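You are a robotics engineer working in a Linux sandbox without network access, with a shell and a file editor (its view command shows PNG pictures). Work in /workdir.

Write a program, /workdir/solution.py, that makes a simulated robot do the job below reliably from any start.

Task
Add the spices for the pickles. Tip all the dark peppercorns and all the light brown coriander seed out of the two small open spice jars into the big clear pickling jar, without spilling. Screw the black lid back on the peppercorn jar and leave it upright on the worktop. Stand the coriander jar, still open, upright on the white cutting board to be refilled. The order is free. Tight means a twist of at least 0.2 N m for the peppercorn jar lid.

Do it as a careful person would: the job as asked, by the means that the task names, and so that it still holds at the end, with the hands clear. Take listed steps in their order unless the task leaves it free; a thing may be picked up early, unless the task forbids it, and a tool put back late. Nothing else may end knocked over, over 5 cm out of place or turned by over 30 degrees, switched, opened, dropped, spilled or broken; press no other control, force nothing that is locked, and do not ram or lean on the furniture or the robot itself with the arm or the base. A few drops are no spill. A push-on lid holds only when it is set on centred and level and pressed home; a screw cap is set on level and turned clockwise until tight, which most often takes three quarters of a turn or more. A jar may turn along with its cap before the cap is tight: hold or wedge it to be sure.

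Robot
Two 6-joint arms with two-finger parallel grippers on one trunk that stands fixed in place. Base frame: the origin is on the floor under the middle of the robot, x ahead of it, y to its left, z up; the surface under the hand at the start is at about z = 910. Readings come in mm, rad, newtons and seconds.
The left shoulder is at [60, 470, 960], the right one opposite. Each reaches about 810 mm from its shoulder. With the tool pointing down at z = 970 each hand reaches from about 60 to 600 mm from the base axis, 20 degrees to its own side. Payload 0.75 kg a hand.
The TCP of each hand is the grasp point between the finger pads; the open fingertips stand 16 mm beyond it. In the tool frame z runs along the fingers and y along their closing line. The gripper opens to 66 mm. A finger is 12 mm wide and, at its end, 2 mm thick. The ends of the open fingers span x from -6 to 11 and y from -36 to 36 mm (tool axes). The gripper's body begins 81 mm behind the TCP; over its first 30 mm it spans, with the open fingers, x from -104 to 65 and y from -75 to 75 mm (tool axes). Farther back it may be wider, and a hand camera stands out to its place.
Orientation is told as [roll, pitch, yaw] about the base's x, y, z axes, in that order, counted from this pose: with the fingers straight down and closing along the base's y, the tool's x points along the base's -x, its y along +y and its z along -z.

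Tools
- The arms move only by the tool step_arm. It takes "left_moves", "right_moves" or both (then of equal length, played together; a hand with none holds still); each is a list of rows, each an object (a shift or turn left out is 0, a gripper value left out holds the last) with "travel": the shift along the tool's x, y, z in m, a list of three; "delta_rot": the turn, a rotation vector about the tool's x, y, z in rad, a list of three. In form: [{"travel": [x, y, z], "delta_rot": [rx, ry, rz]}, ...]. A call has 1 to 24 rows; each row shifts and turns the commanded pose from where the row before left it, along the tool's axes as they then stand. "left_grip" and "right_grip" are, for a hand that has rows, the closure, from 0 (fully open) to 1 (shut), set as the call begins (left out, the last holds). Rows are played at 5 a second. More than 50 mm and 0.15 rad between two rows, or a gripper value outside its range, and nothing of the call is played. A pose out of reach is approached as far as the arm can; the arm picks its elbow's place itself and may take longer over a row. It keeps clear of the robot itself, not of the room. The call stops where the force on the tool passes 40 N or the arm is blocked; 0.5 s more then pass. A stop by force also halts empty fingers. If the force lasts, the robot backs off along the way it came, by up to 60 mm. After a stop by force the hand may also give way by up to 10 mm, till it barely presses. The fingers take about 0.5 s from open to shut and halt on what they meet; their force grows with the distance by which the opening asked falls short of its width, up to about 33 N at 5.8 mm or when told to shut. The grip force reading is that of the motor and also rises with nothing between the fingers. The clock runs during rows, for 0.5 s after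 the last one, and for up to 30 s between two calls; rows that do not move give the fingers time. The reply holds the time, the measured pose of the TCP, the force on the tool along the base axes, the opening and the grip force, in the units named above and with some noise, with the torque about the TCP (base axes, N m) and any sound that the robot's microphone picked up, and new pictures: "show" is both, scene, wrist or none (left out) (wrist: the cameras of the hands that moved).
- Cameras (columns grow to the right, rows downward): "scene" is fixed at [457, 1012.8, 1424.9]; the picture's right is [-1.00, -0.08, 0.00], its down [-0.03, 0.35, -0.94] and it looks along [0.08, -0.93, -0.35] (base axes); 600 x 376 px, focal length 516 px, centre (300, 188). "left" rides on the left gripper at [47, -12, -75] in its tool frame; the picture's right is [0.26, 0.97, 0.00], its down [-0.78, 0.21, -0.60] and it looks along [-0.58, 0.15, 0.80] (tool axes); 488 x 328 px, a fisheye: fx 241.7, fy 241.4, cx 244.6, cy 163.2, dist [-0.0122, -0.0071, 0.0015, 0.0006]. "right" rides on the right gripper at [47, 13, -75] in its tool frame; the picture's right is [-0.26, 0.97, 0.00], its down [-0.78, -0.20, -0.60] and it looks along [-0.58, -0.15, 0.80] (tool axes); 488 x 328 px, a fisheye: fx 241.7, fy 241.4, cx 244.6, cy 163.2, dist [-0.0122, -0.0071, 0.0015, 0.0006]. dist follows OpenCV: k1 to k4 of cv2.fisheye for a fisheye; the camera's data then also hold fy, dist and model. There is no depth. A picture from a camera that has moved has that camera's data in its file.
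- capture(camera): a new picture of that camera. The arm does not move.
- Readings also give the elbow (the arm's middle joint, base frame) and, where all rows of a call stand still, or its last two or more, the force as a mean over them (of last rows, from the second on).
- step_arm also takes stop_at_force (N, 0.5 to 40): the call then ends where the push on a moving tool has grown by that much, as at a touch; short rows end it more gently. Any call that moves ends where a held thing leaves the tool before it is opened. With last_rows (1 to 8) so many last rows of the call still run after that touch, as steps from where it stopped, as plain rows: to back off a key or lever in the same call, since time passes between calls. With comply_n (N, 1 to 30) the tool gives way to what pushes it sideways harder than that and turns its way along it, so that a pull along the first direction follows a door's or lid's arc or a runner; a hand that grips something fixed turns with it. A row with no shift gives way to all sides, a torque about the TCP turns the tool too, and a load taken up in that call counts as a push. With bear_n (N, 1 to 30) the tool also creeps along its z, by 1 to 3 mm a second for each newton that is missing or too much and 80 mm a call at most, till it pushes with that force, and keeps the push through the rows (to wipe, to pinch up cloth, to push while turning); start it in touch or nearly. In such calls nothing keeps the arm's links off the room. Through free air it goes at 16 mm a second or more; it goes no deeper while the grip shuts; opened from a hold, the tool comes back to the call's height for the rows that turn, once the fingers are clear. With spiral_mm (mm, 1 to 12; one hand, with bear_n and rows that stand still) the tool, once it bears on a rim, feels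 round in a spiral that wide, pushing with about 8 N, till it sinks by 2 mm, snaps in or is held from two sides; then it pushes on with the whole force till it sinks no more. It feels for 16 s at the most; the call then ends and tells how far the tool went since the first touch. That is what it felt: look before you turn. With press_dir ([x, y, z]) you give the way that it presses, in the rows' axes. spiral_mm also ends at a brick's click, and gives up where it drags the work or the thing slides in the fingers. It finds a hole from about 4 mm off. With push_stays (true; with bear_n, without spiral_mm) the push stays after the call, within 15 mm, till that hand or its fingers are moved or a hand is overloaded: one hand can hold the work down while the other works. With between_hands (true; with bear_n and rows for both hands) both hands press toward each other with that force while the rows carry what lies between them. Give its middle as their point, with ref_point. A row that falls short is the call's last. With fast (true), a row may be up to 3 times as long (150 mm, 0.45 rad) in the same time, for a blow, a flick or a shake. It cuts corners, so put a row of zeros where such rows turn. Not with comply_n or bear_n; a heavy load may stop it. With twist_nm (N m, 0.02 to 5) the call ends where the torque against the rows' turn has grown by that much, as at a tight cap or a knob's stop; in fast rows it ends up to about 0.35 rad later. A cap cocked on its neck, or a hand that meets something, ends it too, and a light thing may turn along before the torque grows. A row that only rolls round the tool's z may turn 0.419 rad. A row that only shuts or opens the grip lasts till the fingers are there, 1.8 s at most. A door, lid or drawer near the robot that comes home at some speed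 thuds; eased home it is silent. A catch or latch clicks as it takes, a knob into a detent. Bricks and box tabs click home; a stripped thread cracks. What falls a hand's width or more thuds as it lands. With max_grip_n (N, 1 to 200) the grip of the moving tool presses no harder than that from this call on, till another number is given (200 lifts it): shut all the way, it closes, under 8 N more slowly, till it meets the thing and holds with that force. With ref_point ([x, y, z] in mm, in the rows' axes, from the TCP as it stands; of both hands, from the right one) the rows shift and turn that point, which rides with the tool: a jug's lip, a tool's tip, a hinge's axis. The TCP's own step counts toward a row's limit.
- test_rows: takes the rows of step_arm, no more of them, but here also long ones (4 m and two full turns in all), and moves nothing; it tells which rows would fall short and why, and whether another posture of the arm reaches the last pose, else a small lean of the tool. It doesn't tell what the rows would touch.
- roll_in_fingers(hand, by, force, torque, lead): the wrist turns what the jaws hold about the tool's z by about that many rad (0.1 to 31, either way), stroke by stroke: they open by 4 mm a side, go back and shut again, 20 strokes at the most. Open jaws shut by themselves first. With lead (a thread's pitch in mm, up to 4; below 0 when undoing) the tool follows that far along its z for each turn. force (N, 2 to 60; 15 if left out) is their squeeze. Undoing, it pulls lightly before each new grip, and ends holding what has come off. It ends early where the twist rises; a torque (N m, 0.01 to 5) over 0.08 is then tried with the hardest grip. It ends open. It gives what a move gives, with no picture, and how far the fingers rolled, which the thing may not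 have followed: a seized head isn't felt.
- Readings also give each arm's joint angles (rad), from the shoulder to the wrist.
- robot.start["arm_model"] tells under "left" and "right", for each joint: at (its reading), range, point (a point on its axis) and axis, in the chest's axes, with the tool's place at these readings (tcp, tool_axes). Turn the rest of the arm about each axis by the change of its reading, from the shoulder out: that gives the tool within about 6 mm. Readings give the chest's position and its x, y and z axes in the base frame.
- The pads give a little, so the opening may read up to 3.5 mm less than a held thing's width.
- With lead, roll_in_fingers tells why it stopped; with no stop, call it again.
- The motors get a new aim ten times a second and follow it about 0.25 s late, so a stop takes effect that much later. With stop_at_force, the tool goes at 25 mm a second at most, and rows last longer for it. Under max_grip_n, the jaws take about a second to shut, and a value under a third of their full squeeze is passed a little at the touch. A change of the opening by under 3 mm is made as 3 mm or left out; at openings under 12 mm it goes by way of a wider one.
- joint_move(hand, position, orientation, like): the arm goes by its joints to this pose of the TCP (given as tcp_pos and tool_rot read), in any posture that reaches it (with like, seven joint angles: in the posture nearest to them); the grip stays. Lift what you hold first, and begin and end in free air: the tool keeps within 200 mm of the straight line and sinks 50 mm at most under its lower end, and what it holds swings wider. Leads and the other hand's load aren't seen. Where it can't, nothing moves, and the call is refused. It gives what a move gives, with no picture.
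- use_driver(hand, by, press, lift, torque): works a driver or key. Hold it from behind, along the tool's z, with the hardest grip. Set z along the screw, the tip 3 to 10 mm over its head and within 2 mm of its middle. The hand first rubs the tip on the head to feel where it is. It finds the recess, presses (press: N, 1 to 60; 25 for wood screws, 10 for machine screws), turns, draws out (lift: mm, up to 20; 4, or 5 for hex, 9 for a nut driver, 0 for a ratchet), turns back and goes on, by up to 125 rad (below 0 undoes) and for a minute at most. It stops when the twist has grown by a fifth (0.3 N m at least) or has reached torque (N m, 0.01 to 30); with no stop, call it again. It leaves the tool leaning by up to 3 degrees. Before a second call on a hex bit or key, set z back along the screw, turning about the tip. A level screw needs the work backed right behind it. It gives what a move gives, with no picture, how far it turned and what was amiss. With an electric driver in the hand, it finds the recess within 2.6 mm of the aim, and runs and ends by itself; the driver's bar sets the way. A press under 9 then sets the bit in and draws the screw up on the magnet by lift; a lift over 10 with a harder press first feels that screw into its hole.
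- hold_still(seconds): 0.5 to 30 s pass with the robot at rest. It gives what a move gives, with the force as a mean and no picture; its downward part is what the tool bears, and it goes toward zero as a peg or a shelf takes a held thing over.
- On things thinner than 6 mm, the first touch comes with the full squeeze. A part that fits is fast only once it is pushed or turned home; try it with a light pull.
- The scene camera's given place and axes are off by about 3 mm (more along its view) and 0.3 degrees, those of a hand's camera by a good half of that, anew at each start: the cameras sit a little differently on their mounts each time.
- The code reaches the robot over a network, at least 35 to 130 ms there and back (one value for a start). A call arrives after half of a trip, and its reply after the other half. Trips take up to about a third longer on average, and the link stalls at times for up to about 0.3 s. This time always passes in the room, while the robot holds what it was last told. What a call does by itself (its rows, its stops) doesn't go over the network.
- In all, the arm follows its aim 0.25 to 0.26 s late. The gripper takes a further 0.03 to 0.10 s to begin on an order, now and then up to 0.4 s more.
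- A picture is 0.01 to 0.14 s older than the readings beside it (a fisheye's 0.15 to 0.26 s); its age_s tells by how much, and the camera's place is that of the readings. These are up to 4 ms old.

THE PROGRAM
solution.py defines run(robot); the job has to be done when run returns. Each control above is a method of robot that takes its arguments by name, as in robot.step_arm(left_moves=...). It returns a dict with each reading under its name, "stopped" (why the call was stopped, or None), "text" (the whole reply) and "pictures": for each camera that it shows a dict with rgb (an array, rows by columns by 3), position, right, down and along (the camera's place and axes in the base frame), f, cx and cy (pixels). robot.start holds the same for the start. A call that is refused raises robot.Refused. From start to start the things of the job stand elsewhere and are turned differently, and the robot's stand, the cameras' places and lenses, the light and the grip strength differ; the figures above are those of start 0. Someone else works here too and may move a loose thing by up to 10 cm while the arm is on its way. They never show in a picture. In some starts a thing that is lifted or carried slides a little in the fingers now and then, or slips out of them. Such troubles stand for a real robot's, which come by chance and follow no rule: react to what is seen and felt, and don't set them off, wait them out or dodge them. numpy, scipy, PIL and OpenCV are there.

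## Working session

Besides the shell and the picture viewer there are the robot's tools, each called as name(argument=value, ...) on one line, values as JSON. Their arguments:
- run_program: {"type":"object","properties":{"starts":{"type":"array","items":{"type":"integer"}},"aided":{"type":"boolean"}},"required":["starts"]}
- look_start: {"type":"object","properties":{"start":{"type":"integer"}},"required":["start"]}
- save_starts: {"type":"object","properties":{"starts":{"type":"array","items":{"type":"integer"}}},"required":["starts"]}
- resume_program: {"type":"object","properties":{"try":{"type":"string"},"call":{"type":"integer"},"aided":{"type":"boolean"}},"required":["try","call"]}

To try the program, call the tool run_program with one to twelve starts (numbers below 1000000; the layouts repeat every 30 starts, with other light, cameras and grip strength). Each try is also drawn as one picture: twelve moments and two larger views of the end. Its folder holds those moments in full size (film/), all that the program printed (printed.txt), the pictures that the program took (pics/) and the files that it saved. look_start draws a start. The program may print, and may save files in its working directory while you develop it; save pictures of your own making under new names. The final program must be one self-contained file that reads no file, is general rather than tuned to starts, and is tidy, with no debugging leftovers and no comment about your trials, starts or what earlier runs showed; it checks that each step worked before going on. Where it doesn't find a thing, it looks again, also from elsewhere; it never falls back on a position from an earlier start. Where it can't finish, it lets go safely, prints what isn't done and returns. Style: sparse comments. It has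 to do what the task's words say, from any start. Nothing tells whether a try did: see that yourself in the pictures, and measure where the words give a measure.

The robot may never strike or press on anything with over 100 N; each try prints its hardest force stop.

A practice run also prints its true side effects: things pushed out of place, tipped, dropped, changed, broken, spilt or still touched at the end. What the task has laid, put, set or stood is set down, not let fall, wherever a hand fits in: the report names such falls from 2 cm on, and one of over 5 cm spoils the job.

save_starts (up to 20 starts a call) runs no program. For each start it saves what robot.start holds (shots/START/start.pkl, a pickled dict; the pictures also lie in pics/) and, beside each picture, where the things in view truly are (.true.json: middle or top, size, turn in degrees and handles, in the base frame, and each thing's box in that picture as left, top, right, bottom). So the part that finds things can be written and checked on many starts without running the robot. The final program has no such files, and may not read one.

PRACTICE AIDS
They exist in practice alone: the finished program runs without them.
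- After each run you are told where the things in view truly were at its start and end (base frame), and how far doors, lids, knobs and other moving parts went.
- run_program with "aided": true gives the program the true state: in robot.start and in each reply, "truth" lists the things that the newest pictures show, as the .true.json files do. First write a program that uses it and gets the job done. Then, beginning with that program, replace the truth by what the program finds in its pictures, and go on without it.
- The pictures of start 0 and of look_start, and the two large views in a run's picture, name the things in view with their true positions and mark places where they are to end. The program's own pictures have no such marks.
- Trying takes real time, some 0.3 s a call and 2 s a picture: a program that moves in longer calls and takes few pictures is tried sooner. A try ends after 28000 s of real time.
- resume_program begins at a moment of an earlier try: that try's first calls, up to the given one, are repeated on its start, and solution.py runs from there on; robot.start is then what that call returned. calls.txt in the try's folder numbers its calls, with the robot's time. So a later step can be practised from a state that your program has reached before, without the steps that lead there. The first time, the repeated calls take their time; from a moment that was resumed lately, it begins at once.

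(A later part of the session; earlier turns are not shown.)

```bash
cd /workdir/dev/src && cat f_job.py
```

```text
# ---------------------------------------------------------------- the job

SURVEY = [  # x, y to the arm's side, z, azimuth inward, dip, roll
    (380, 340, 1210, -30, 80, 120), (260, 550, 1320, 0, 60, 100), (440, 250, 1260, 10, 50, 120),
    (360, 110, 1280, 40, 50, 120), (330, 250, 1320, -10, 50, 110), (220, 60, 1250, 60, 60, -110),
    (400, 210, 1250, 100, 50, -120), (350, 240, 1310, 80, 50, -120)]
FOUND = 0.12   # least score over a whole survey
TIGHT = 0.28   # N m beyond the twist of a freely turning lid


class Job:
    def __init__(self, robot):
        self.robot = robot
        self.arms = [Arm(robot, name) for name in ("left", "right")]
        self.big = pickling_jar()
        self.lid = small_lid("black lid", (-0.1, -0.4, 0.35))
        self.coriander = spice_jar("coriander jar", GREEN)
        self.pepper = spice_jar("peppercorn jar", (-0.1, -0.2, 0.05))
        self.things = [self.big, self.lid, self.coriander, self.pepper, small_lid("green lid", 0.6 * GREEN)]
        self.coriander.full = self.pepper.full = True
        self.plan = Planner(self.arms, self.things)
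        self.specks = None

    # ---- seeing

    def survey(self):
        """Look the worktop over, calibrate the arms the first time, and find everything."""
        views = []
        for arm in self.arms:
            self.park(arm)
        for arm in self.arms:
            views.append(arm.look())
            for x, y, z, azimuth, dip, roll in SURVEY:
                R = tool_frame(-arm.side * azimuth * DEG, dip * DEG, arm.side * roll * DEG)
                arm.play(arm.rows(sweep(arm.goal, arm.solve(pose(R, [x, arm.side * y, z])))))
                views.append(arm.look())
            arm.play(arm.rows(sweep(arm.goal, arm.chain.home)))
        if self.specks is None:
            self.specks = calibrate(self.arms, views)
        self.plan.room = Room(views, self.specks)
        for thing in self.things:
            thing.foot = None
        for thing in self.things:
            foot, score = self.search(thing, views, Grid((200, -680), (760, 560), 4.0))
            if score > FOUND:
                thing.foot = foot
        jars = self.coriander, self.pepper
        if all(jar.foot is not None for jar in jars):
            feet = [jar.foot for jar in jars]
            green = self.coriander.score(views, feet) - self.coriander.score(views, feet, tint=0)
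            self.pepper.foot, self.coriander.foot = (feet[k] for k in np.argsort(green))

    def search(self, thing, views, grid):
        """The free place on the grid that fits the thing best, and its score."""
        room = self.plan.room
        feet = room.support(grid.points().reshape(-1, 3))
        free = read_map(room.to_edge, feet) > 0
        for other in self.things:
            if other is not thing and other.foot is not None and all(arm.load is not other for arm in self.arms):
                free &= np.linalg.norm((feet - other.foot)[:, :2], axis=1) > 0.75 * (thing.radius + other.radius)
        feet = feet[free] if free.any() else feet
        scores = np.concatenate([thing.score(views, part) for part in np.array_split(feet, 1 + len(feet) // 8000)])
        foot = start = feet[np.argmax(scores)]
        for feet in (1.5 * lattice(2, 2, 1), 0.4 * lattice(3, 3, 2)):
            scores = thing.score(views, foot + feet)
            foot = foot + feet[np.argmax(scores)]
        return np.r_[foot[:2], start[2]], scores.max()

    def sight(self, thing, views, reaches=(12, 130)):
        """Whether the views show the thing near its last place; if so, that place is updated."""
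        for reach in reaches:
            foot, score = self.search(thing, views, Grid(thing.foot[:2] - reach, thing.foot[:2] + reach, 2.0))
            if score > thing.sure:
                thing.foot = foot
                return True
        return False

    def inspect(self, arm, thing, keep_free=()):
        """Look at the thing from above, from further sides if need be."""
        tried = []
        for T in self.plan.viewpoints(arm, thing, np.vstack([self.plan.other(arm).bulk(), *keep_free])):
            if len(tried) < 4 and all(np.linalg.norm(T[:3, 3] - place) > 90 for place in tried):
                tried.append(T[:3, 3])
                self.travel(arm, T)
                if self.sight(thing, [arm.look()]):
                    return
        thing.foot = None
        raise Trouble(f"the {thing.name} is not seen standing where it was")

    def glance(self, arm, thing):
        """How far off its place a close view shows the thing; None if it is not about there."""
        view = arm.look()
        ahead = unit((thing.foot - view.T[:3, 3]) * [1, 1, 0])
        shifts = lattice(5, 10, 3) @ [2 * ahead, np.cross(UP, ahead), 0.8 * UP]
        scores = thing.score([view], thing.foot + shifts)
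        best = np.argmax(scores - 0.004 * np.linalg.norm(shifts, axis=1))
        self.last = scores[best], shifts[best]
        if scores[best] < 0.15 or np.linalg.norm(shifts[best]) > 11:
            return None
        shift = shifts[best] * [1, 1, 0]
        return shift if thing is self.lid else shift - ahead * (shift @ ahead)

    def refit(self, arm, view):
        """See how the load lies in the fingers now."""
        thing, T = arm.load, arm.tool(view.angles)
        for step, turn, spans in ((2.0, 4 * DEG, (7, 7, 4)), (0.5, 1.5 * DEG, (3, 3, 2))):
            changes = lattice(*spans) * [step, step, turn]
            fits = np.array([pose(about_y(a), [x, 0, z]) @ arm.held for x, z, a in changes])
            scores = thing.score([view], (T @ fits)[:, :3, 3], (T @ fits)[:, :3, 2], tint=0)
            best = np.argmax(scores - 0.004 * np.linalg.norm(changes * [1, 1, 1 / DEG], axis=1))
            if scores[best] < 0.1:
                return
            arm.held = fits[best]

    # ---- moving things

    def travel(self, arm, T):
        arm.play(arm.rows(self.plan.route(arm, arm.solve(T))))

    def park(self, arm):
        if self.plan.room and np.abs(arm.goal - arm.chain.home).max() > 0.05:
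            self.travel(arm, arm.tool(arm.chain.home))

    def take(self, arm, thing, grips):
        """Grip the thing where it stands, looking again at each stage of the way there."""
        other = self.plan.other(arm)
        if not other.load:
            self.park(other)
        for _ in range(4):
            self.inspect(arm, thing)
            margin, held, T = self.plan.best_grip(arm, thing.foot, grips, [thing], other.bulk())
            if margin < ENOUGH / 2:
                raise Trouble(f"the {arm.name} hand has no room at the {thing.name}")
            self.travel(arm, backed(T, APPROACH))
            arm.settle(2.5)
            shift = self.glance(arm, thing)
            if shift is None:
                continue
            arm.move(backed(shifted(T, shift), APPROACH - 15))
            arm.move(shifted(T, shift), 10)
            arm.settle()
            shift = self.glance(arm, thing)
            if shift is not None:
                arm.move(shifted(T, shift))
                arm.shut()
                if arm.grips(thing):
                    arm.load, arm.held, thing.foot = thing, held, thing.foot + shift
                    arm.look()
                    return
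                arm.open()
            arm.move(backed(T, APPROACH), 12)
        raise Trouble(f"the {thing.name} could not be gripped")

    def pick(self, arm, thing, grips):
        self.take(arm, thing, grips)
        arm.move(shifted(arm.tool(arm.goal), LIFT * UP), 12)

    def let_go(self, arm):
        arm.open()
        arm.move(backed(arm.tool(arm.goal), APPROACH), 12)

    def put(self, arm, foot):
        """Set the load down upright at this foot and see that it stands there."""
        thing = arm.load
        margin, T = self.plan.stance(arm, foot, arm.held, [thing])
        if margin < 0:
            raise Trouble(f"the {thing.name} cannot be set down there")
        place = T @ arm.held
        self.travel(arm, shifted(T, LIFT * UP))
        self.refit(arm, arm.look())
        T = place @ inv(arm.held)
        arm.move(shifted(T, 10 * UP), 12)
        arm.settle()
        arm.move(shifted(T, -4 * UP), 4)
        thing.foot = foot
        self.let_go(arm)
        if self.glance(arm, thing) is None:
            self.inspect(arm, thing)

    def carrier(self, thing):
        return next((arm for arm in self.arms if arm.load is thing), None)

    def put_where(self, arm, spots, *ratings):
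        foot, margin = choose(spots, lambda foot: self.plan.stance(arm, foot, arm.held, [arm.load])[0], *ratings)
        if margin < ENOUGH / 2:
            raise Trouble(f"there is no good place for the {arm.load.name}")
        self.put(arm, foot)

    def bring(self, thing, grips, rating, near, first):
        """Unless the thing's place has a fair rating, move it to such a place, close to `near`."""
        arm = self.carrier(thing)
        if not arm:
            if rating(thing.foot) >= ENOUGH:
                return
            arm = max((first, self.plan.other(first)),
                      key=lambda arm: min(ENOUGH, self.plan.best_grip(arm, thing.foot, grips, [thing])[0]))
            self.pick(arm, thing, grips)
        self.put_where(arm, self.plan.spots(thing, near), rating)

    def fetch(self, arm, jar):
        """Get the jar into this hand; the other hand passes it over the worktop if it is out of reach."""
        if arm.load is not jar:
            self.bring(jar, MOVING_GRIPS, lambda foot: self.plan.best_grip(arm, foot, POURING_GRIPS, [jar])[0],
                       at((300, 0), 0), self.plan.other(arm))
            self.pick(arm, jar, POURING_GRIPS)

    # ---- the steps

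    def empty(self, jar):
        arm = max(self.arms, key=lambda arm: 100 * min(ENOUGH, self.plan.pouring(arm, POURING_GRIPS[1], self.big)[0])
                  - 0.1 * arm.distance(jar.foot))
        self.fetch(arm, jar)
        self.pour(arm, self.plan.other(arm))

    def pour(self, arm, watcher):
        """Tip the load out while the other hand's camera watches the pickling jar."""
        def poses(first, last, step):
            angles = np.linspace(first, last, 1 + math.ceil(abs(last - first) / step))
            return [tipped(arm.held, mouth, azimuth, way * angle) for angle in angles]

        def roll(first, last, step):
            arm.follow(poses(first, last, step)[1:])

        def stays():
            return np.linalg.norm(self.big.foot - mouth) < 10

        for _ in range(4):
            mouth = self.big.foot
            margin, azimuth, way = self.plan.pouring(arm, arm.held, self.big)
            if margin < 0:
                raise Trouble(f"the {arm.name} hand cannot reach the pickling jar")
            self.inspect(watcher, self.big, [arm.bulk(arm.solve(T)) for T in poses(0, FULL_ROLL, 35)])
            if not stays():
                continue
            self.travel(arm, tipped(arm.held, mouth, azimuth, 0))
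            roll(0, LOOK_ROLL, 7)
            arm.settle(3)
            self.refit(arm, arm.look())
            if self.sight(self.big, [watcher.look()]) and stays():
                mouth = self.big.foot
                break
            roll(LOOK_ROLL, 0, 7)
        else:
            raise Trouble("the pickling jar's mouth is not seen under the lip")
        roll(LOOK_ROLL, 72, 4)
        arm.settle(3)
        roll(72, 120, 2.5)
        watcher.look(); arm.look()
        roll(120, FULL_ROLL, 2.5)
        for _ in range(2):
            roll(FULL_ROLL, FULL_ROLL - 16, 8)
            roll(FULL_ROLL - 16, FULL_ROLL, 8)
        arm.play([{}] * 4)
        self.refit(arm, arm.look())
        if (arm.tool() @ arm.held)[2, 2] > math.cos(135 * DEG):
            roll(FULL_ROLL, 0, 7)
            raise Trouble(f"the {arm.load.name} was not turned over far enough")
        arm.load.full = False
        roll(FULL_ROLL, 0, 8)
        arm.look()
        self.park(watcher)

    def stand_on_board(self):
        jar, spots = self.coriander, self.plan.board_spots()
        arm = min(self.arms, key=lambda arm: arm.distance(spots[0]))
        self.fetch(arm, jar)
        self.put_where(arm, spots)
        if read_map(self.plan.room.on_board, jar.foot[None])[0] < 35:
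            raise Trouble("the coriander jar does not stand well within the board")

    def arrange(self, turner, holder):
        """Stand the peppercorn jar where both hands can work on it, and the lid where it can be gripped level."""
        jar, lid, plan = self.pepper, self.lid, self.plan
        both = [jar, lid]

        def capping(foot):
            return plan.capping(turner, foot, both)

        def leaves_lid(foot):
            return plan.best_grip(turner, lid.foot, LID_GRIPS, both, stack(jar, pose(np.eye(3), foot)))[0]

        front = at((280, 100 * turner.side), 0)
        site, margin = choose(plan.spots(jar, front), capping, leaves_lid)
        if margin < 1.5 * ENOUGH:
            site, margin = choose(plan.spots(jar, front, [lid]), capping)
            if margin < ENOUGH:
                raise Trouble("there is no place where both hands can work on the peppercorn jar")
            self.bring(jar, MOVING_GRIPS, leaves_lid, site + [0, 150 * turner.side, 0], turner)
        elif self.carrier(jar):
            self.bring(jar, MOVING_GRIPS, lambda foot: min(capping(foot), leaves_lid(foot)), site, turner)
        if capping(jar.foot) >= ENOUGH:
            site = jar.foot
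        hold = holder.solve(plan.stance(holder, site, HOLDING_GRIP, both)[1])
        beside = np.vstack([holder.balls(hold), stack(jar, pose(np.eye(3), site))])
        self.bring(lid, LID_GRIPS, lambda foot: plan.stance(turner, foot, TURNING_GRIP, [lid], beside)[0],
                   lid.foot, turner)
        self.bring(jar, MOVING_GRIPS, lambda foot: plan.capping(turner, foot, [jar]), site, turner)

    def cap(self):
        jar, lid, plan = self.pepper, self.lid, self.plan
        turner = min(self.arms, key=lambda arm: arm.distance(lid.foot))
        holder = plan.other(turner)
        self.arrange(turner, holder)
        self.take(holder, jar, [HOLDING_GRIP])
        self.pick(turner, lid, [TURNING_GRIP])
        headings = plan.stroke(turner, jar.foot, [jar], holder.balls(holder.goal, holder.width))
        if len(headings) < 6:
            raise Trouble("the hand has no room to turn the lid")
        self.seat(turner, holder, headings[:18])
        self.screw(turner, holder, headings[:18])
        lid.foot = (turner.tool() @ turner.held)[:3, 3]
        jar.foot = at(lid.foot, 0)
        self.let_go(turner)
        turner.look()
        self.park(turner)
        holder.look()
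        self.let_go(holder)
        holder.look()
        self.inspect(holder, jar)

    def seat(self, turner, holder, headings):
        """Set the lid level on the neck: by sight from several sides, and by feel if it rests on the rim."""
        jar = self.pepper

        def over(azimuth, height, aside=0.0):
            return pose(about_z(azimuth), jar.foot + height * UP + aside * heading(azimuth)) @ inv(turner.held)

        def height():
            return (turner.tool() @ turner.held)[2, 3] - jar.foot[2]

        first = headings[0]
        for _ in range(3):
            views = []
            for azimuth in headings[-1], headings[len(headings) // 2], first:
                self.travel(turner, over(azimuth, 140, -28))
                views.append(turner.look())
            self.refit(turner, views[-1])
            jar.foot = self.search(jar, views, Grid(jar.foot[:2] - 8, jar.foot[:2] + 8, 2.0))[0]
            turner.move(over(first, 125))
            turner.move(over(first, 100), 8)
            turner.settle(0.8)
            turner.look()
            holder.look()
            turner.move(over(first, SEATED), 2)
            holder.look()
            if height() > SEATED + 4:
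                turner.feel([{}] * 4, bear_n=6, spiral_mm=5)
                turner.forget_aim()
                holder.look()
            turner.look()
            if height() < SEATED + 3.5:
                return
            turner.move(shifted(turner.tool(), 40 * UP), 8)
        raise Trouble("the lid does not go onto the neck")

    def screw(self, turner, holder, headings):
        """Turn the lid a little at a time, gripping it anew after each stroke, until it is tight."""
        lid, first = self.lid, headings[0]
        offset = (turner.tool() @ turner.held)[:3, 3] - holder.tool()[:3, 3]

        def on_lid(azimuth, height):
            return pose(about_z(azimuth), at(centre, height)) @ inv(TURNING_GRIP)

        holder.load, twists = None, []
        for _ in range(12):
            centre = holder.tool()[:3, 3] + offset
            if twists:
                turner.open()
                turner.move(shifted(turner.tool(turner.goal), 22 * UP), 8)
                turner.follow([on_lid(azimuth, SEATED + 19) for azimuth in headings[::-1]])
                turner.look()
                turner.move(on_lid(first, SEATED - 1), 6)
                turner.settle(1.2)
                turner.shut()
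                if not turner.grips(lid):
                    raise Trouble("the fingers have missed the lid")
                turner.load, turner.held = lid, TURNING_GRIP
            for part in np.array_split(np.arange(first, headings[-1], -0.11), len(headings) // 3):
                turner.feel(turner.rows([turner.solve(on_lid(a, SEATED - 4)) for a in part]), twist_nm=0.2)
                twists.append(turner.reply[turner.name + "_ft_torque"][2])
                if twists[-1] > np.median(twists) + TIGHT:
                    holder.look()
                    return
            holder.look()
        raise Trouble("the lid does not become tight")

    # ---- when something goes wrong

    def resting_place(self, arm):
        """Where the load would stand if it went straight down."""
        foot, jar = (arm.tool() @ arm.held)[:3, 3], self.pepper
        if arm.load is self.lid and np.linalg.norm(foot - jar.foot - SEATED * UP) < 15:
            return foot
        return self.plan.room.support(foot[None])[0]

    def carries(self, arm):
        return bool(arm.load and arm.grips(arm.load)
                    and (arm.tool() @ arm.held)[2, 3] > self.resting_place(arm)[2] + 5)

    def release(self, arm):
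        """Free the hand: what it still carries is set down first."""
        arm.forget_aim()
        thing, T = arm.load, arm.tool()
        if self.carries(arm):
            self.put_where(arm, self.plan.spots(thing, self.resting_place(arm)))
            return
        if thing:
            thing.foot, arm.load = self.resting_place(arm), None
            if thing is not self.lid and 25 < arm.width < 40:  # caught by its neck
                arm.move(shifted(T, min(0, thing.foot[2] + 82 - T[2, 3]) * UP), 4)
        if arm.width < OPEN - 3 or self.plan.gaps(arm.bulk()[None])[0] < ENOUGH:
            self.let_go(arm)

    def clear_hands(self):
        for arm in sorted(self.arms, key=lambda arm: (self.carries(arm), -arm.tool()[2, 3])):
            self.release(arm)
            self.park(arm)

    def attempt(self, step, *needs):
        """Try a step a few times, with a new survey where a thing that it needs is lost."""
        for _ in range(5):
            try:
                if self.plan.room is None or any(thing.foot is None for thing in needs):
                    self.survey()
                for thing in needs:
                    if thing.foot is None:
                        raise Trouble(f"the {thing.name} is not found")
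                step()
                return True
            except Trouble as trouble:
                print("Trouble:", trouble)
                self.clear_hands()
        return False

    def do(self):
        self.attempt(lambda: self.empty(self.coriander), self.coriander, self.big) and \
        self.attempt(self.stand_on_board, self.coriander) and \
        self.attempt(lambda: self.empty(self.pepper), self.pepper, self.big) and \
        self.attempt(self.cap, self.pepper, self.lid)
        for arm in self.arms:
            self.park(arm)


def run(robot):
    Job(robot).do()
```

```bash
cd /workdir/dev && cat build.sh devwrap.py trace.py lib.py d.sh show.py slips.py t22.py
```

```text
#!/bin/bash
cd /workdir/dev
cat src/[a-y]_*.py $1 devwrap.py > ../solution.py && python3 -m py_compile ../solution.py


import pickle, traceback
class Recorder:
    def __init__(s, robot):
        s.r = robot; s.Refused = robot.Refused; s.old = []
        if 'REPLAY' in globals() and REPLAY:
            s.old = pickle.load(open(f'/workdir/runs/{REPLAY[0]}/log.pkl', 'rb'))[:REPLAY[1] + 1]
        s.start = s.old[0][2] if s.old else robot.start
        s.log = [('start', {}, dict(s.start))]
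    def __getattr__(s, n):
        f = getattr(s.r, n)
        def g(**k):
            if len(s.log) < len(s.old):
                assert s.old[len(s.log)][0] == n and list(s.old[len(s.log)][1]) == list(k), (len(s.log), n, list(k))
                r = s.old[len(s.log)][2]
            else: r = f(**k)
            s.log.append((n, k, dict(r))); return r
        return g
_F = None
def dbg(*a):
    global _F
    if _F is None: _F = open('dbg.txt', 'w')
    with np.printoptions(precision=1, suppress=True, linewidth=200):
        print(*a, file=_F, flush=True)
_run = run
def run(robot):
    global _F
    _F = None
    r = Recorder(robot)
    try: _run(r)
    except Exception as e: print('EXC',repr(e)); dbg(' < '.join(f'{f.name}:{f.lineno}' for f in traceback.extract_tb(e.__traceback__)[::-1] if f.name!='g'),repr(e))
    finally: pickle.dump(r.log, open('log.pkl', 'wb'))


TRUE={'black lid':'peppercorn jar lid','green lid':'coriander jar lid'}
_J=[None]
def _truth(name):
    for n,k,r in _J[0].robot.log[::-1]:
        for t in r.get('truth',[]) or []:
            if t['name']==TRUE.get(name,name): return t
def _at(): r=_J[0].robot; return '%d %.0fs'%(len(r.log)-1,r.log[-1][2]['t'])
def _nm(a): return a.name if hasattr(a,'name') else (np.round(a[:3,3]) if getattr(a,'shape',0)==(4,4) else a if isinstance(a,(np.ndarray,float,int)) and np.size(a)<4 else '')
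def _wrap(cls,name,post=None,pre=False):
    f=getattr(cls,name)
    def g(s,*a,**k):
        if cls is Job: _J[0]=s
        if pre: dbg(_at(),'>',name,*[_nm(x) for x in a])
        b=getattr(a[0],'held',None) if a else None
        r=f(s,*a,**k)
        if post: post(s,a,k,r,b)
        return r
    setattr(cls,name,g)
def _search(s,a,k,r,b):
    t=_truth(a[0].name); dbg(_at(),'   search',a[0].name,len(a[1]),a[2].shape[0],'%.2f'%r[1],r[0],'err',r[0][:2]-t['centre'][:2] if t else None,'tilt %s'%t['tilt'] if t and t['tilt'] else '')
def _refit(s,a,k,r,b):
    arm=a[0]; T=arm.tool(a[1].angles)@arm.held; t=_truth(arm.load.name); d=difference(arm.held,b)
    dbg(_at(),'   refit',arm.load.name,'%.2f'%arm.load.score([a[1]],T[:3,3],T[:3,2],tint=0)[0],'foot',d[:3],'%.1f'%(d[4]/DEG),'err',apply(T,arm.load.height/2*UP)-t['centre'],'tilt %.0f/%s'%(math.acos(min(1,T[2,2]))/DEG,t['tilt']),'w',arm.width)
def _feel(s,a,k,r,b):
    if r or 'twist_nm' in k or 'bear_n' in k or s.reply.get('sound'): dbg(_at(),'   FEEL',s.name,k.get('spiral_mm',''),(s.reply['stopped'] or '')[:90],[l for l in s.reply['text'].split('\n') if l.startswith('heard')],'F',s.reply[s.name+'_wrist_force'],'Mz',s.reply['left_ft_torque'][2],s.reply['right_ft_torque'][2],'tcp',s.tool()[:3,3],'roll %.0f'%(s.angles[5]/DEG))
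def _settle(s,a,k,r,b):
    d=difference(s.tool(),s.tool(s.goal))
    if np.linalg.norm(d[:3])>1.5*(a[0] if a else 1.5): dbg(_at(),'   unsettled',d[:3])
for n in('inspect','take','put','pour','seat','screw','park','cap','empty','survey','stand_on_board','release'): _wrap(Job,n,pre=True)
_wrap(Job,'search',_search); _wrap(Job,'refit',_refit); _wrap(Arm,'feel',_feel); _wrap(Arm,'settle',_settle)
def _glance(s,a,k,r,b):
    t=_truth(a[1].name); dbg(_at(),'   glance',a[1].name,'%.2f'%s.last[0],s.last[1],'err',(a[1].foot+s.last[1])[:2]-t['centre'][:2],'' if r is not None else 'REFUSED')
_wrap(Job,'glance',_glance)
_print=print
def print(*a,**k):
    if 'file' not in k and _J[0]: dbg(_at(),'PRINT',*a)
    _print(*a,**k)
import glob,pickle,time,json,os,sys
for _f in sorted(glob.glob('/workdir/dev/src/[a-y]_*.py')): exec(compile(open(_f).read(),_f,'exec'))
from sheet import sheet
np.set_printoptions(linewidth=200,suppress=True,precision=2)
class Fake:
    def __init__(s,st): s.start=st
def load(run,calib=True):
    L=pickle.load(open(f'/workdir/runs/{run}/log.pkl','rb')); st=L[0][2]
    arms=[Arm(Fake(st),h) for h in('left','right')]
    V=[]
    for k,(n,kw,r) in enumerate(L):
        for a in arms:
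            if a.name in r.get('pictures',{}):
                a.note(r); v=View(r['pictures'][a.name],a,a.angles); v.call=k; v.truth=r.get('truth'); v.width=a.width; V.append(v)
    if not run.startswith(('00','010','011','012','013','014','015')): V=V[2:]
    cache=f'/workdir/runs/{run}/cal.pkl'
    if os.path.exists(cache):
        c=pickle.load(open(cache,'rb'))
        for a,(e,w) in zip(arms,c[0]): a.error,a.window=e,w
        for v,T in zip(V,c[1]): v.T=T
        if len(c)>2: L[0][1]['specks']=c[2]
    else:
        L[0][1]['specks']=sp=calibrate(arms,V[:18]); pickle.dump(([(a.error,a.window) for a in arms],[v.T for v in V[:18]],sp),open(cache,'wb'))
    for v in V[18:]: v.T=v.arm.camera(v.angles)
    return L,arms,V
def circ(c,r,n=60):
    t=np.linspace(0,2*np.pi,n); return np.asarray(c)+r*np.c_[np.cos(t),np.sin(t),0*t]
def crop(v,curves,size=400,gamma=0.6,pad=1.3):
    px=[v.project(c) for c in curves]; A=np.vstack(px); c=(A.max(0)+A.min(0))/2; s=size/(pad*(A.max(0)-A.min(0)).max())
    M=np.array([[s,0,size/2-s*c[0]],[0,s,size/2-s*c[1]]]); im=cv2.warpAffine(v.rgb,M,(size,size),flags=cv2.INTER_CUBIC)
    im=(255*(im/255.)**gamma).astype(np.uint8)[...,::-1].copy()
    for p in px:
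        for q in (p*s+M[:,2]): cv2.circle(im,(int(round(q[0])),int(round(q[1]))),1,(0,255,0),-1)
    return im
def truth_of(L,k=None):
    d={}
    for n,kw,r in (L if k is None else L[:k+1]):
        for t in r.get('truth',[]) or []:
            if 'centre' in t: d[t['name']]=t
    return d
STARTS=[3,6,7,9,11,14,17,19,22,23,25,28]

def overlay(v,th,foot,axis=UP,gamma=0.7):
    im=(255*(v.rgb/255.)**gamma).astype(np.uint8)[...,::-1].copy()
    side=unit(np.cross(axis,v.T[:3,3]-foot)); F=np.stack([np.cross(side,axis),side,axis])
    for q in v.project(foot+th.edges[:,:3]@F): cv2.circle(im,(int(round(q[0])),int(round(q[1]))),1,(255,255,0),-1)
    return im
def view(V,k,name=None): return [v for v in V if v.call==k and name in(None,v.arm.name)][0]
#!/bin/bash
# d.sh RUN from to : compact dbg lines with call numbers in range
awk -v a=$2 -v b=$3 '($1+0>=a && $1+0<=b) || !($1 ~ /^[0-9]+$/)' /workdir/runs/$1/dbg.txt | grep -v -E "> (inspect|park)" | sed -e 's/peppercorn jar/PJ/g; s/coriander jar/CJ/g; s/pickling jar/BIG/g; s/black lid/BL/g; s/  */ /g; s/ 910\. *\]/]/; s/\[ /[/g; s/ \]/]/g' | cut -c1-${4:-150}
import pickle,sys
L=pickle.load(open(f'/workdir/runs/{sys.argv[1]}/log.pkl','rb')); h=sys.argv[2]; nm=sys.argv[3]
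for i in range(int(sys.argv[4]),int(sys.argv[5])+1):
    n,k,r=L[i]; print(i,r['t'],{a[0]+a[-4:]:(len(b) if a.endswith('moves') else b) for a,b in k.items()},r[h+'_tcp_pos'],r[h+'_gripper_width'],r[h+'_finger_force'],[ (t['centre'],t['tilt']) for t in r.get('truth',[]) or [] if t['name'] in nm.split(',')],(r['stopped'] or '')[:50],[l for l in r['text'].split('\n') if l.startswith('heard')] or '')
import pickle,glob,sys,numpy as np
for d in sorted(sum([glob.glob(f'/workdir/runs/{p}*/') for p in sys.argv[1:]],[])):
    L=pickle.load(open(d+'log.pkl','rb')); out=[]
    for h in('left','right'):
        on=None
        for i,(n,k,r) in enumerate(L):
            w,f=r[h+'_gripper_width'],r[h+'_finger_force']
            if k.get(h+'_grip')==1 and w>30: on=(i,r['t'],r[h+'_tcp_pos'],w); continue
            if on and k.get(h+'_grip')==0:
                if r['t']-on[1]>0 and zmax-on[2][2]>28: out.append((on[1],'%s%d:%.0fs'%(h[0],on[3],r['t']-on[1])))
                on=None
            zmax=r[h+'_tcp_pos'][2] if not on or i==on[0]+1 else max(zmax,r[h+'_tcp_pos'][2])
            if on and (f<8 or w<on[3]-7 or 'left the tool' in (r['stopped'] or '')):
                p=L[i-1][2]
                out.append((on[1],'\n   SLIP %s call %d w0 %.1f held %.1f-%.1fs dz %.0f-%.0f rows %d w %.1f f %.0f %s %s\n  '%(h,i,on[3],p['t']-on[1],r['t']-on[1],p[h+'_tcp_pos'][2]-on[2][2],r[h+'_tcp_pos'][2]-on[2][2],len(k.get(h+'_moves',[])),w,f,(r['stopped'] or '')[:17],[l for l in r['text'].split('\n') if l.startswith('heard')]))); on=None
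    print(d.split('/')[-2],*[o[1] for o in sorted(out)])
# offline planner test with an ideal robot
exec(open('lib.py').read())
import traceback
from lay import layout
L,arms0,V=load('015_start3'); R0=Room(V,L[0][1]['specks']); st=L[0][2]
class V0: pass
def look(s): return V0
def feel(s,rows,**o):
    s.nrows+=len(rows)+2.5; s.angles=s.goal; s.read=s.aim
    if s.name+'_grip' in o: s.width=66 if o[s.name+'_grip']==0 else 44
    s.reply={s.name+'_ft_torque':[0,0,0],'stopped':None}
    return 'twist_nm' in o
Arm.look=look; Arm.feel=feel; Arm.nrows=0; Arm.grips=lambda s,t:True
Job.sight=lambda s,*a:True; Job.refit=lambda s,*a:None
def make(s):
    d=layout(s); J=Job(Fake(st)); g=lambda n:at(d[n]['centre'],0)
    lid=g('peppercorn jar lid') if 'peppercorn jar lid' in d else g('coriander jar lid')+[25,200,0]
    R=Room.__new__(Room)
    for k,v in R0.__dict__.items(): setattr(R,k,ndimage.shift(v,(lid[:2]-[380,120])/2,order=0,mode='nearest'))
    J.plan.room=R; J.survey=lambda:None
    J.big.foot,J.pepper.foot,J.coriander.foot,J.lid.foot,J.things[4].foot=g('pickling jar'),g('peppercorn jar'),g('coriander jar'),lid,lid-[25,200,0]
    return J
for s in [int(a) for a in sys.argv[1:]]:
    J=make(s); out=[]
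    def take(arm,th,grips,f=J.take):
        m,h,T=J.plan.best_grip(arm,th.foot,grips,[th],J.plan.other(arm).bulk()); out.append('%s:%s%.0f/m%.0f'%(arm.name[0],th.name[:3],math.degrees(math.atan2(-h[2,2],-h[0,2])),m)); f(arm,th,grips)
    def put(arm,foot,f=J.put): out.append('->(%d,%d)'%tuple(foot[:2])); f(arm,foot)
    def screw(a,b,h,f=J.screw): out.append('stroke%d'%len(h)); f(a,b,h)
    J.take,J.put,J.screw=take,put,screw; t0=time.time()
    try: J.do()
    except Trouble as e: out.append('!!'+str(e)+' '+'<'.join(f.name for f in traceback.extract_tb(e.__traceback__)[-2:0:-1]))
    print(s,'cpu%.0f t%.0f'%(time.time()-t0,sum(a.nrows for a in J.arms)/5),*out,flush=True)
```

```bash
cd /workdir/dev && for s in 1 2; do echo "== $s"; n=$(grep -n "> cap" ../runs/020_start$s/dbg.txt | head -1 | cut -d: -f2 | cut -d' ' -f1); ./d.sh 020_start$s $n 9999 140 | head -62; done
```

```text
== 1
126 272s > cap
126 272s > put left [248. 104.]
128 276s refit PJ 0.29 foot [-0.5 0. 0.] 0.0 err [0.7 4.7 -3.4] tilt 0/4 w 46.4
139 287s glance PJ 0.32 [-0.5 -2.2 0.] err [2.5 0.8] 
139 287s > take left BL 
141 293s search BL 1 12 0.57 [332.3 115.7] err [2.3 -4.3] 
144 299s glance BL 0.56 [-0.5 2.8 2.4] err [1.8 -1.5] 
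148 303s glance BL 0.53 [-1.7 1.4 1.6] err [0.6 -2.9] 
152 307s > put left [328. 168.]
154 310s refit BL 0.47 foot [2.4 0. 1.2] 4.0 err [-0.4 -3.1 -2.1] tilt 5/1 w 39.5
162 319s glance BL 0.59 [2.3 -1.6 0.8] err [0.3 -1.6] 
162 319s > take right PJ 
166 331s search PJ 1 12 0.37 [244.9 95.7] err [-0.1 -5.3] 
171 341s glance PJ 0.38 [0.7 2.1 -0.8] err [0.6 -3.2] 
175 345s glance PJ 0.24 [0.4 5.6 2.4] err [0.3 0.3] 
178 348s > take left BL 
180 352s search BL 1 12 0.62 [331.5 164.] err [1.5 -4.] 
183 359s glance BL 0.50 [-1.2 1.9 -0.8] err [0.3 -2.1] 
190 365s glance BL 0.49 [-2.1 1.9 0.] err [-0.6 -2.1] 
194 370s > seat left right 
200 384s refit BL 0.31 foot [0. 0. -0.] 1.5 err [0.2 -2.1 0.3] tilt 1/0 w 38.8
200 384s search PJ 3 8 0.06 [240.7 97.2] err [-1.3 -7.8] tilt 1
208 391s unsettled [0. -0.3 2.]
213 405s FEEL left 5 stopped in row 4 (left hand): it sank and bears again, or is held from two sides; the comm [] F [1.8, -2.4, 2.1] Mz -0.
215 406s > screw left right 
216 408s FEEL left [] F [0.6, -1.4, 14.7] Mz 0.1 0.02 tcp [242.9 100.9 1015.5] roll -135
217 409s FEEL left [] F [3.9, -6.6, 19.2] Mz 0.17 0.05 tcp [242.8 100.8 1015.4] roll -104
218 411s FEEL left [] F [-0.3, -0.1, 13.0] Mz 0.1 -0.09 tcp [242.7 101. 1015.2] roll -72
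219 412s FEEL left [] F [2.2, -4.4, 15.8] Mz 0.12 -0.13 tcp [242.7 101.2 1015.] roll -47
220 413s FEEL left [] F [3.0, -4.6, 14.2] Mz 0.14 -0.15 tcp [242.7 101.6 1014.] roll -22
221 415s FEEL left [] F [1.1, -1.0, 10.8] Mz 0.1 -0.19 tcp [242.8 101.6 1013.7] roll 3
232 432s FEEL left [] F [3.4, -9.8, 15.1] Mz 0.1 -0.11 tcp [243.6 101.7 1013.4] roll -135
233 434s FEEL left [] F [1.9, -5.1, 10.8] Mz 0.13 -0.13 tcp [243.5 101.8 1013.1] roll -104
234 436s FEEL left [] F [1.5, -4.4, 8.8] Mz 0.0 -0.1 tcp [243.5 101.8 1012.8] roll -72
235 437s FEEL left [] F [2.3, -4.8, 10.9] Mz 0.15 -0.06 tcp [243.5 101.9 1012.6] roll -47
236 438s FEEL left [] F [-0.9, -1.1, 6.2] Mz 0.09 -0.14 tcp [243.6 102.1 1012.3] roll -22
237 440s FEEL left [] F [1.4, -5.5, 9.3] Mz 0.11 0.0 tcp [243.5 102.3 1011.9] roll 4
247 458s FEEL left [] F [-0.4, 0.2, 9.4] Mz 0.08 0.0 tcp [243.9 100.5 1012.5] roll -135
248 459s FEEL left stopped in row 5 (left hand): the torque grew by the amount asked; the commanded pose is n [] F [-2.1, 4.9, -3.6] Mz -0.3
249 460s FEEL left stopped in row 3 (left hand): the torque grew by the amount asked; the commanded pose is n [] F [0.1, 1.0, -1.6] Mz -0.32
250 461s FEEL left stopped in row 3 (left hand): the torque grew by the amount asked; the commanded pose is n [] F [-3.6, 5.3, -5.3] Mz -0.4
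251 462s FEEL left stopped in row 3 (left hand): the torque grew by the amount asked; the commanded pose is n [] F [-1.5, 3.4, -3.2] Mz -0.3
251 462s PRINT Trouble: the left arm cannot reach where it is to go
251 462s > release left
255 472s > release right
259 485s > cap
259 485s > take right BL 
261 490s search BL 1 12 0.11 [228.4 107.] err [-7.6 9.] 
261 490s search BL 1 130 0.37 [264.2 166.1] err [28.2 68.1] 
261 490s PRINT Trouble: the right hand has no room at the BL
261 490s > release left
261 490s > release right
262 496s > cap
262 496s > take right PJ 
265 503s search PJ 1 12 0.26 [234.3 92.4] err [-1.7 -5.6] 
270 513s glance PJ 0.32 [-0.7 0.7 -1.6] err [-2.5 -4.9] 
274 517s glance PJ 0.24 [1.8 7. 2.4] err [0. 1.4] 
277 520s > take left BL 
279 526s search BL 1 12 0.13 [271.4 160.] err [38.4 58.] tilt 1
279 526s search BL 1 130 0.24 [376.1 242.1] err [143.1 140.1] tilt 1
281 530s search BL 1 12 0.10 [253.8 167.] err [20.8 65.] tilt 1
281 530s search BL 1 130 0.17 [207.8 51.9] err [-25.2 -50.1] tilt 1
== 2
137 290s > cap
137 290s > put left [312. 104.]
140 300s refit PJ 0.26 foot [1. 0. -0.5] 0.0 err [-7.4 -2.2 -3.6] tilt 2/5 w 45.6
146 308s glance PJ 0.30 [-1.6 -1.6 0.] err [-5.6 -1.6] 
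146 308s > take right PJ 
150 322s search PJ 1 12 0.37 [315.6 102.8] err [-0.4 -1.2] 
153 330s glance PJ 0.36 [-1.5 -1.3 -0.8] err [-1.9 -2.5] 
161 337s glance PJ 0.33 [1.4 4.8 2.4] err [1. 3.6] 
164 340s > take left BL 
166 344s search BL 1 12 0.58 [382.4 168.5] err [2.4 -1.5] 
168 350s glance BL 0.52 [-2.2 0.6 0.8] err [0.2 -0.9] 
172 355s glance BL 0.42 [-2.4 1.4 0.8] err [-0. -0.1] 
176 359s > seat left right 
182 374s refit BL 0.31 foot [-2.1 0. -2.4] -12.0 err [0.5 -0. -0.] tilt 12/0 w 39.3
182 374s search PJ 3 8 0.08 [302.4 97.6] err [-12.6 -9.4] tilt 1
194 402s FEEL left 5 [] F [-3.3, 8.3, 18.2] Mz 0.03 0.09 tcp [309.5 93.2 1017.9] roll -155
204 421s refit BL 0.23 foot [1.7 0. -4.] -1.5 err [0.8 -0.9 3.1] tilt 5/7 w 38.4
204 421s search PJ 3 8 0.07 [294.4 98.9] err [-20.6 -8.1] 
212 429s unsettled [0.6 -0.2 -1.5]
217 450s FEEL left 5 [] F [-15.1, 3.9, 6.6] Mz -0.09 -0.05 tcp [298.4 101.4 1017.5] roll -152
227 469s refit BL 0.32 foot [0.4 0. -2.5] 4.0 err [0.6 -0.8 5.1] tilt 0/8 w 38.4
227 469s search PJ 3 8 0.07 [296. 88.3] err [-17. -19.7] tilt 1
235 477s unsettled [-4.4 -4.2 -1.9]
240 496s FEEL left 5 stopped in row 4 (left hand): it sank and bears again, or is held from two sides; the comm [] F [2.3, -1.6, 2.7] Mz -0.
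242 498s > screw left right 
243 499s FEEL left stopped in row 3 (left hand): the torque grew by the amount asked; the commanded pose is n [] F [9.8, -16.0, 7.3] Mz -0.1
244 501s FEEL left stopped in row 8 (left hand): the torque grew by the amount asked; the commanded pose is n [] F [3.4, -6.0, 5.4] Mz -0.03
245 502s FEEL left stopped in row 3 (left hand): the torque grew by the amount asked; the commanded pose is n [] F [2.5, -4.3, 3.4] Mz 0.01 
246 503s FEEL left stopped in row 3 (left hand): the torque grew by the amount asked; the commanded pose is n [] F [3.4, -3.6, 3.3] Mz 0.02 
247 504s FEEL left stopped in row 3 (left hand): the torque grew by the amount asked; the commanded pose is n [] F [3.1, -3.4, 2.7] Mz 0.0 -
247 504s PRINT Trouble: the left arm cannot reach where it is to go
247 504s > release left
249 512s FEEL left stopped in row 6 (left hand): the force on the tool passed its limit at 40 N (the readings [] F [9.1, -12.7, 10.6] Mz -0.
249 512s PRINT EXC Trouble('stopped in row 6 (left hand): the force on the tool passed its limit at 40 N (the readings are from after the st
play:497 < follow:502 < move:505 < let_go:1031 < release:1283 < clear_hands:1287 < attempt:1303 < do:1310 < run:1316 < run:1386 Trouble('sto
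```

```bash
cd /workdir/dev && for s in 7 10; do echo "== $s"; n=$(grep -n "> cap" ../runs/020_start$s/dbg.txt | head -1 | cut -d: -f2 | cut -d' ' -f1); ./d.sh 020_start$s $n 9999 140 | head -62; done
```

```text
== 7
133 279s > cap
133 279s > put left [328. 104.]
135 299s refit PJ 0.21 foot [0.1 0. 4.6] -4.0 err [-1.9 9.8 -1.5] tilt 6/9 w 45.4
142 307s glance PJ 0.40 [2.4 -3.4 0.8] err [-1.6 11.6] 
142 307s > take right PJ 
146 319s search PJ 1 12 0.35 [331.6 94.] err [-0.4 5.] 
150 328s glance PJ 0.33 [1. -1.7 0.8] err [0.6 3.3] 
158 335s glance PJ 0.25 [-0.9 -2.7 -2.4] err [-1.3 2.3] 
161 338s > take left BL 
163 342s search BL 1 12 0.58 [381.2 173.4] err [1.2 3.4] 
167 349s glance BL 0.50 [-2. -0.4 1.6] err [-0.8 3.] 
174 356s glance BL 0.50 [-2. -0.3 2.4] err [-0.8 3.1] 
178 360s PRINT Trouble: the hand has no room to turn the lid
178 360s > release right
182 372s > release left
182 372s > put left [376. 184.]
184 374s refit BL 0.32 foot [-1.6 0. -1.4] -12.0 err [-0.5 3.6 0.6] tilt 11/1 w 38.6
192 384s glance BL 0.50 [0. 0. 0.] err [-1. 4.] 
194 390s > cap
194 390s > take left PJ 
196 398s search PJ 1 12 0.31 [335.1 88.7] err [2.1 0.7] 
198 404s glance PJ 0.31 [0.6 0.8 0.8] err [2.7 1.5] 
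203 409s glance PJ 0.23 [-2. 4. 0.8] err [0.1 4.7] 
207 413s > put left [328. 120.]
209 422s refit PJ 0.27 foot [2. 0. -6.] 0.0 err [-2.9 4.8 0.7] tilt 0/0 w 45.4
215 429s glance PJ 0.34 [0. 0. 0.] err [-4. 6.] 
215 429s > take right PJ 
219 443s search PJ 1 12 0.35 [330.1 115.3] err [-1.9 1.3] 
226 454s glance PJ 0.33 [5.2 3.2 2.4] err [3.3 4.5] 
235 462s glance PJ 0.31 [2.1 4. 2.4] err [0.2 5.3] 
238 465s > take left BL 
240 469s search BL 1 12 0.62 [378.4 183.2] err [1.4 3.2] 
243 473s glance BL 0.56 [-1. -0. 0.] err [0.4 3.2] 
249 479s glance BL 0.55 [-1. -0.1 0.8] err [0.4 3.1] 
253 483s > seat left right 
259 496s refit BL 0.36 foot [1.3 0. 3.8] -8.0 err [0.2 2.8 0.] tilt 8/2 w 39.0
259 496s search PJ 3 8 0.11 [331.7 116.4] err [2.7 -0.6] tilt 1
267 503s unsettled [0.9 -0.3 2.8]
272 524s FEEL left 5 [] F [-16.0, 14.7, 11.2] Mz -0.07 0.26 tcp [335.6 118.8 1024.3] roll -151
280 537s FEEL left stopped in row 4 (left hand): the held thing left the tool; the commanded pose is now the [] F [-5.7, 7.5, -5.9] Mz -0.03
280 537s PRINT Trouble: stopped in row 4 (left hand): the held thing left the tool; the commanded pose is now the measured one
280 537s > release left
284 548s > release right
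288 560s > cap
288 560s > take left BL 
291 568s search BL 1 12 0.07 [337.4 80.1] err [-47.6 18.1] tilt 90
291 568s search BL 1 130 0.23 [380.8 62.1] err [-4.2 0.1] tilt 90
293 571s search BL 1 12 0.12 [313.9 88.7] err [-71.1 26.7] tilt 90
293 571s search BL 1 130 0.29 [412.7 131.2] err [27.7 69.2] tilt 90
295 576s search BL 1 12 0.09 [328.8 87.8] err [-56.2 25.8] tilt 90
295 576s search BL 1 130 0.14 [379.3 47.2] err [-5.7 -14.8] tilt 90
297 580s search BL 1 12 0.08 [335.9 91.4] err [-49.1 29.4] tilt 90
297 580s search BL 1 130 0.23 [380.8 61.9] err [-4.2 -0.1] tilt 90
297 580s PRINT Trouble: the BL is not seen standing where it was
297 580s > release right
297 580s > release left
299 588s > survey
339 675s search BIG 18 140 0.22 [468.8 37.9] err [0.8 4.9] 
339 675s search BL 18 140 0.26 [386.5 68.4] err [1.5 6.4] tilt 90
339 675s search CJ 18 140 0.19 [641.3 -410.1 920.] err [1.3 5.9] 
339 675s search PJ 18 140 0.21 [330.3 120.] err [0.3 3.] 
339 675s search green lid 18 140 0.36 [355.6 -26.1] err [0.6 3.9] 
== 10
267 504s > cap
267 504s > put left [360. 72.]
269 508s refit PJ 0.21 foot [-8.6 0. 2.2] -6.5 err [-0.4 4.8 -1.5] tilt 7/1 w 42.3
275 517s glance PJ 0.27 [-4.9 -1. 0.8] err [-3.9 1.] 
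275 517s > take left BL 
278 524s search BL 1 12 0.60 [432.2 120.4] err [2.2 0.4] 
281 530s glance BL 0.58 [-2.5 2.6 2.4] err [-0.3 3.] 
285 534s glance BL 0.49 [-2.2 0.5 0.8] err [0. 0.9] 
289 539s > put left [424. 152.]
291 542s refit BL 0.44 foot [0.5 0. -2.5] 0.0 err [0.4 1.7 0.9] tilt 0/2 w 39.1
296 549s glance BL 0.55 [-1.1 -1.7 0.] err [-1.1 2.3] 
296 549s > take right PJ 
299 559s search PJ 1 12 0.32 [359.1 72.6] err [0.1 2.6] 
303 567s glance PJ 0.28 [0. 0. -0.8] err [0.1 2.6] 
309 573s glance PJ 0.19 [5.1 6.9 1.6] err [5.2 9.5] 
312 576s > take left BL 
314 580s search BL 1 12 0.58 [426.8 148.5] err [2.8 0.5] 
316 586s glance BL 0.51 [-2.1 0.6 2.4] err [0.7 1.1] 
320 590s glance BL 0.48 [-2.4 1.5 1.6] err [0.4 2.] 
324 594s > seat left right 
330 608s refit BL 0.32 foot [-2.5 0. -1.5] -13.5 err [1.3 0.3 -0.8] tilt 14/0 w 38.3
330 608s search PJ 3 8 0.10 [353.3 63.3] err [-3.7 -11.7] tilt 1
340 625s FEEL left 5 stopped in row 4 (left hand): it sank and bears again, or is held from two sides; the comm [] F [9.0, -10.4, 8.9] Mz -0
350 645s refit BL 0.26 foot [3. 0. -9.] 0.0 err [0. 0.9 7.7] tilt 1/2 w 38.3
350 645s search PJ 3 8 0.05 [360.4 56.9] err [3.4 -18.1] tilt 1
359 670s FEEL left 5 [] F [-12.3, 13.3, 12.9] Mz -0.05 0.07 tcp [360.5 52.9 1012.6] roll -156
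369 690s refit BL 0.36 foot [-0.3 0. 3.] -1.5 err [0.3 0.5 2.1] tilt 5/21 w 38.3
369 690s search PJ 3 8 0.07 [359.3 60.1] err [2.3 -14.9] 
382 718s FEEL left 5 [] F [0.2, 4.2, 17.3] Mz -0.05 0.05 tcp [352.8 58.2 1012.7] roll -154
385 721s PRINT Trouble: the lid does not go onto the neck
385 721s > release right
389 734s > release left
389 734s > put left [392. 152.]
391 739s refit BL 0.45 foot [-0.3 0. 0.5] -1.5 err [-0.5 0.7 1.7] tilt 1/16 w 38.3
400 749s glance BL 0.54 [1. -2. 2.4] err [1. 1.] 
401 754s > cap
401 754s > take right PJ 
403 759s search PJ 1 12 0.32 [353.1 72.9] err [-1.9 -3.1] 
409 770s glance PJ 0.31 [-0.9 4.4 -1.6] err [-2.8 1.3] 
413 774s glance PJ 0.20 [1.5 9.1 1.6] err [-0.4 6.] 
416 776s > take left BL 
418 780s search BL 1 12 0.64 [392.8 150.] err [0.8 1.] 
421 786s glance BL 0.61 [0. 0. 1.6] err [0.8 1.] 
425 790s glance BL 0.53 [0. 0. 1.6] err [0.8 1.] 
429 795s > seat left right 
435 808s refit BL 0.29 foot [-1.6 0. -1.] -13.5 err [1. 1. -1.] tilt 14/1 w 38.6
435 808s search PJ 3 8 0.11 [345.1 67.5] err [-5.9 -14.5] tilt 3
443 816s unsettled [-0.7 -1.1 0.7]
448 824s FEEL left 5 stopped in row 4 (left hand): it sank and bears again, or is held from two sides; the comm [] F [2.5, -3.3, 4.9] Mz -0.
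458 844s refit BL 0.22 foot [-1.5 0. -2.5] 0.0 err [-0.5 3.2 0.2] tilt 1/2 w 38.6
458 844s search PJ 3 8 0.04 [338.5 62.6] err [-12.5 -18.4] tilt 1
471 872s FEEL left 5 [] F [13.3, -18.3, 18.8] Mz -0.13 -0.19 tcp [340. 60.5 1016.9] roll -158
481 891s refit BL 0.23 foot [3.6 0. -4.3] 4.0 err [0.7 0.5 4.7] tilt 1/10 w 38.3
481 891s search PJ 3 8 0.06 [329. 67.7] err [-20. -14.3] tilt 1
489 899s unsettled [0.7 3.4 2.]
494 918s FEEL left 5 [] F [3.7, -10.2, 11.4] Mz 0.01 -0.06 tcp [319.3 70.7 1018.8] roll -160
497 921s PRINT Trouble: the lid does not go onto the neck
497 921s > release right
501 933s > release left
501 933s > put left [376. 168.]
503 938s refit BL 0.38 foot [-1.3 0. 1.5] -1.5 err [-1.3 2. 2.8] tilt 1/9 w 38.3
511 948s glance BL 0.62 [-1. -1.7 2.4] err [-1. 1.3] 
```

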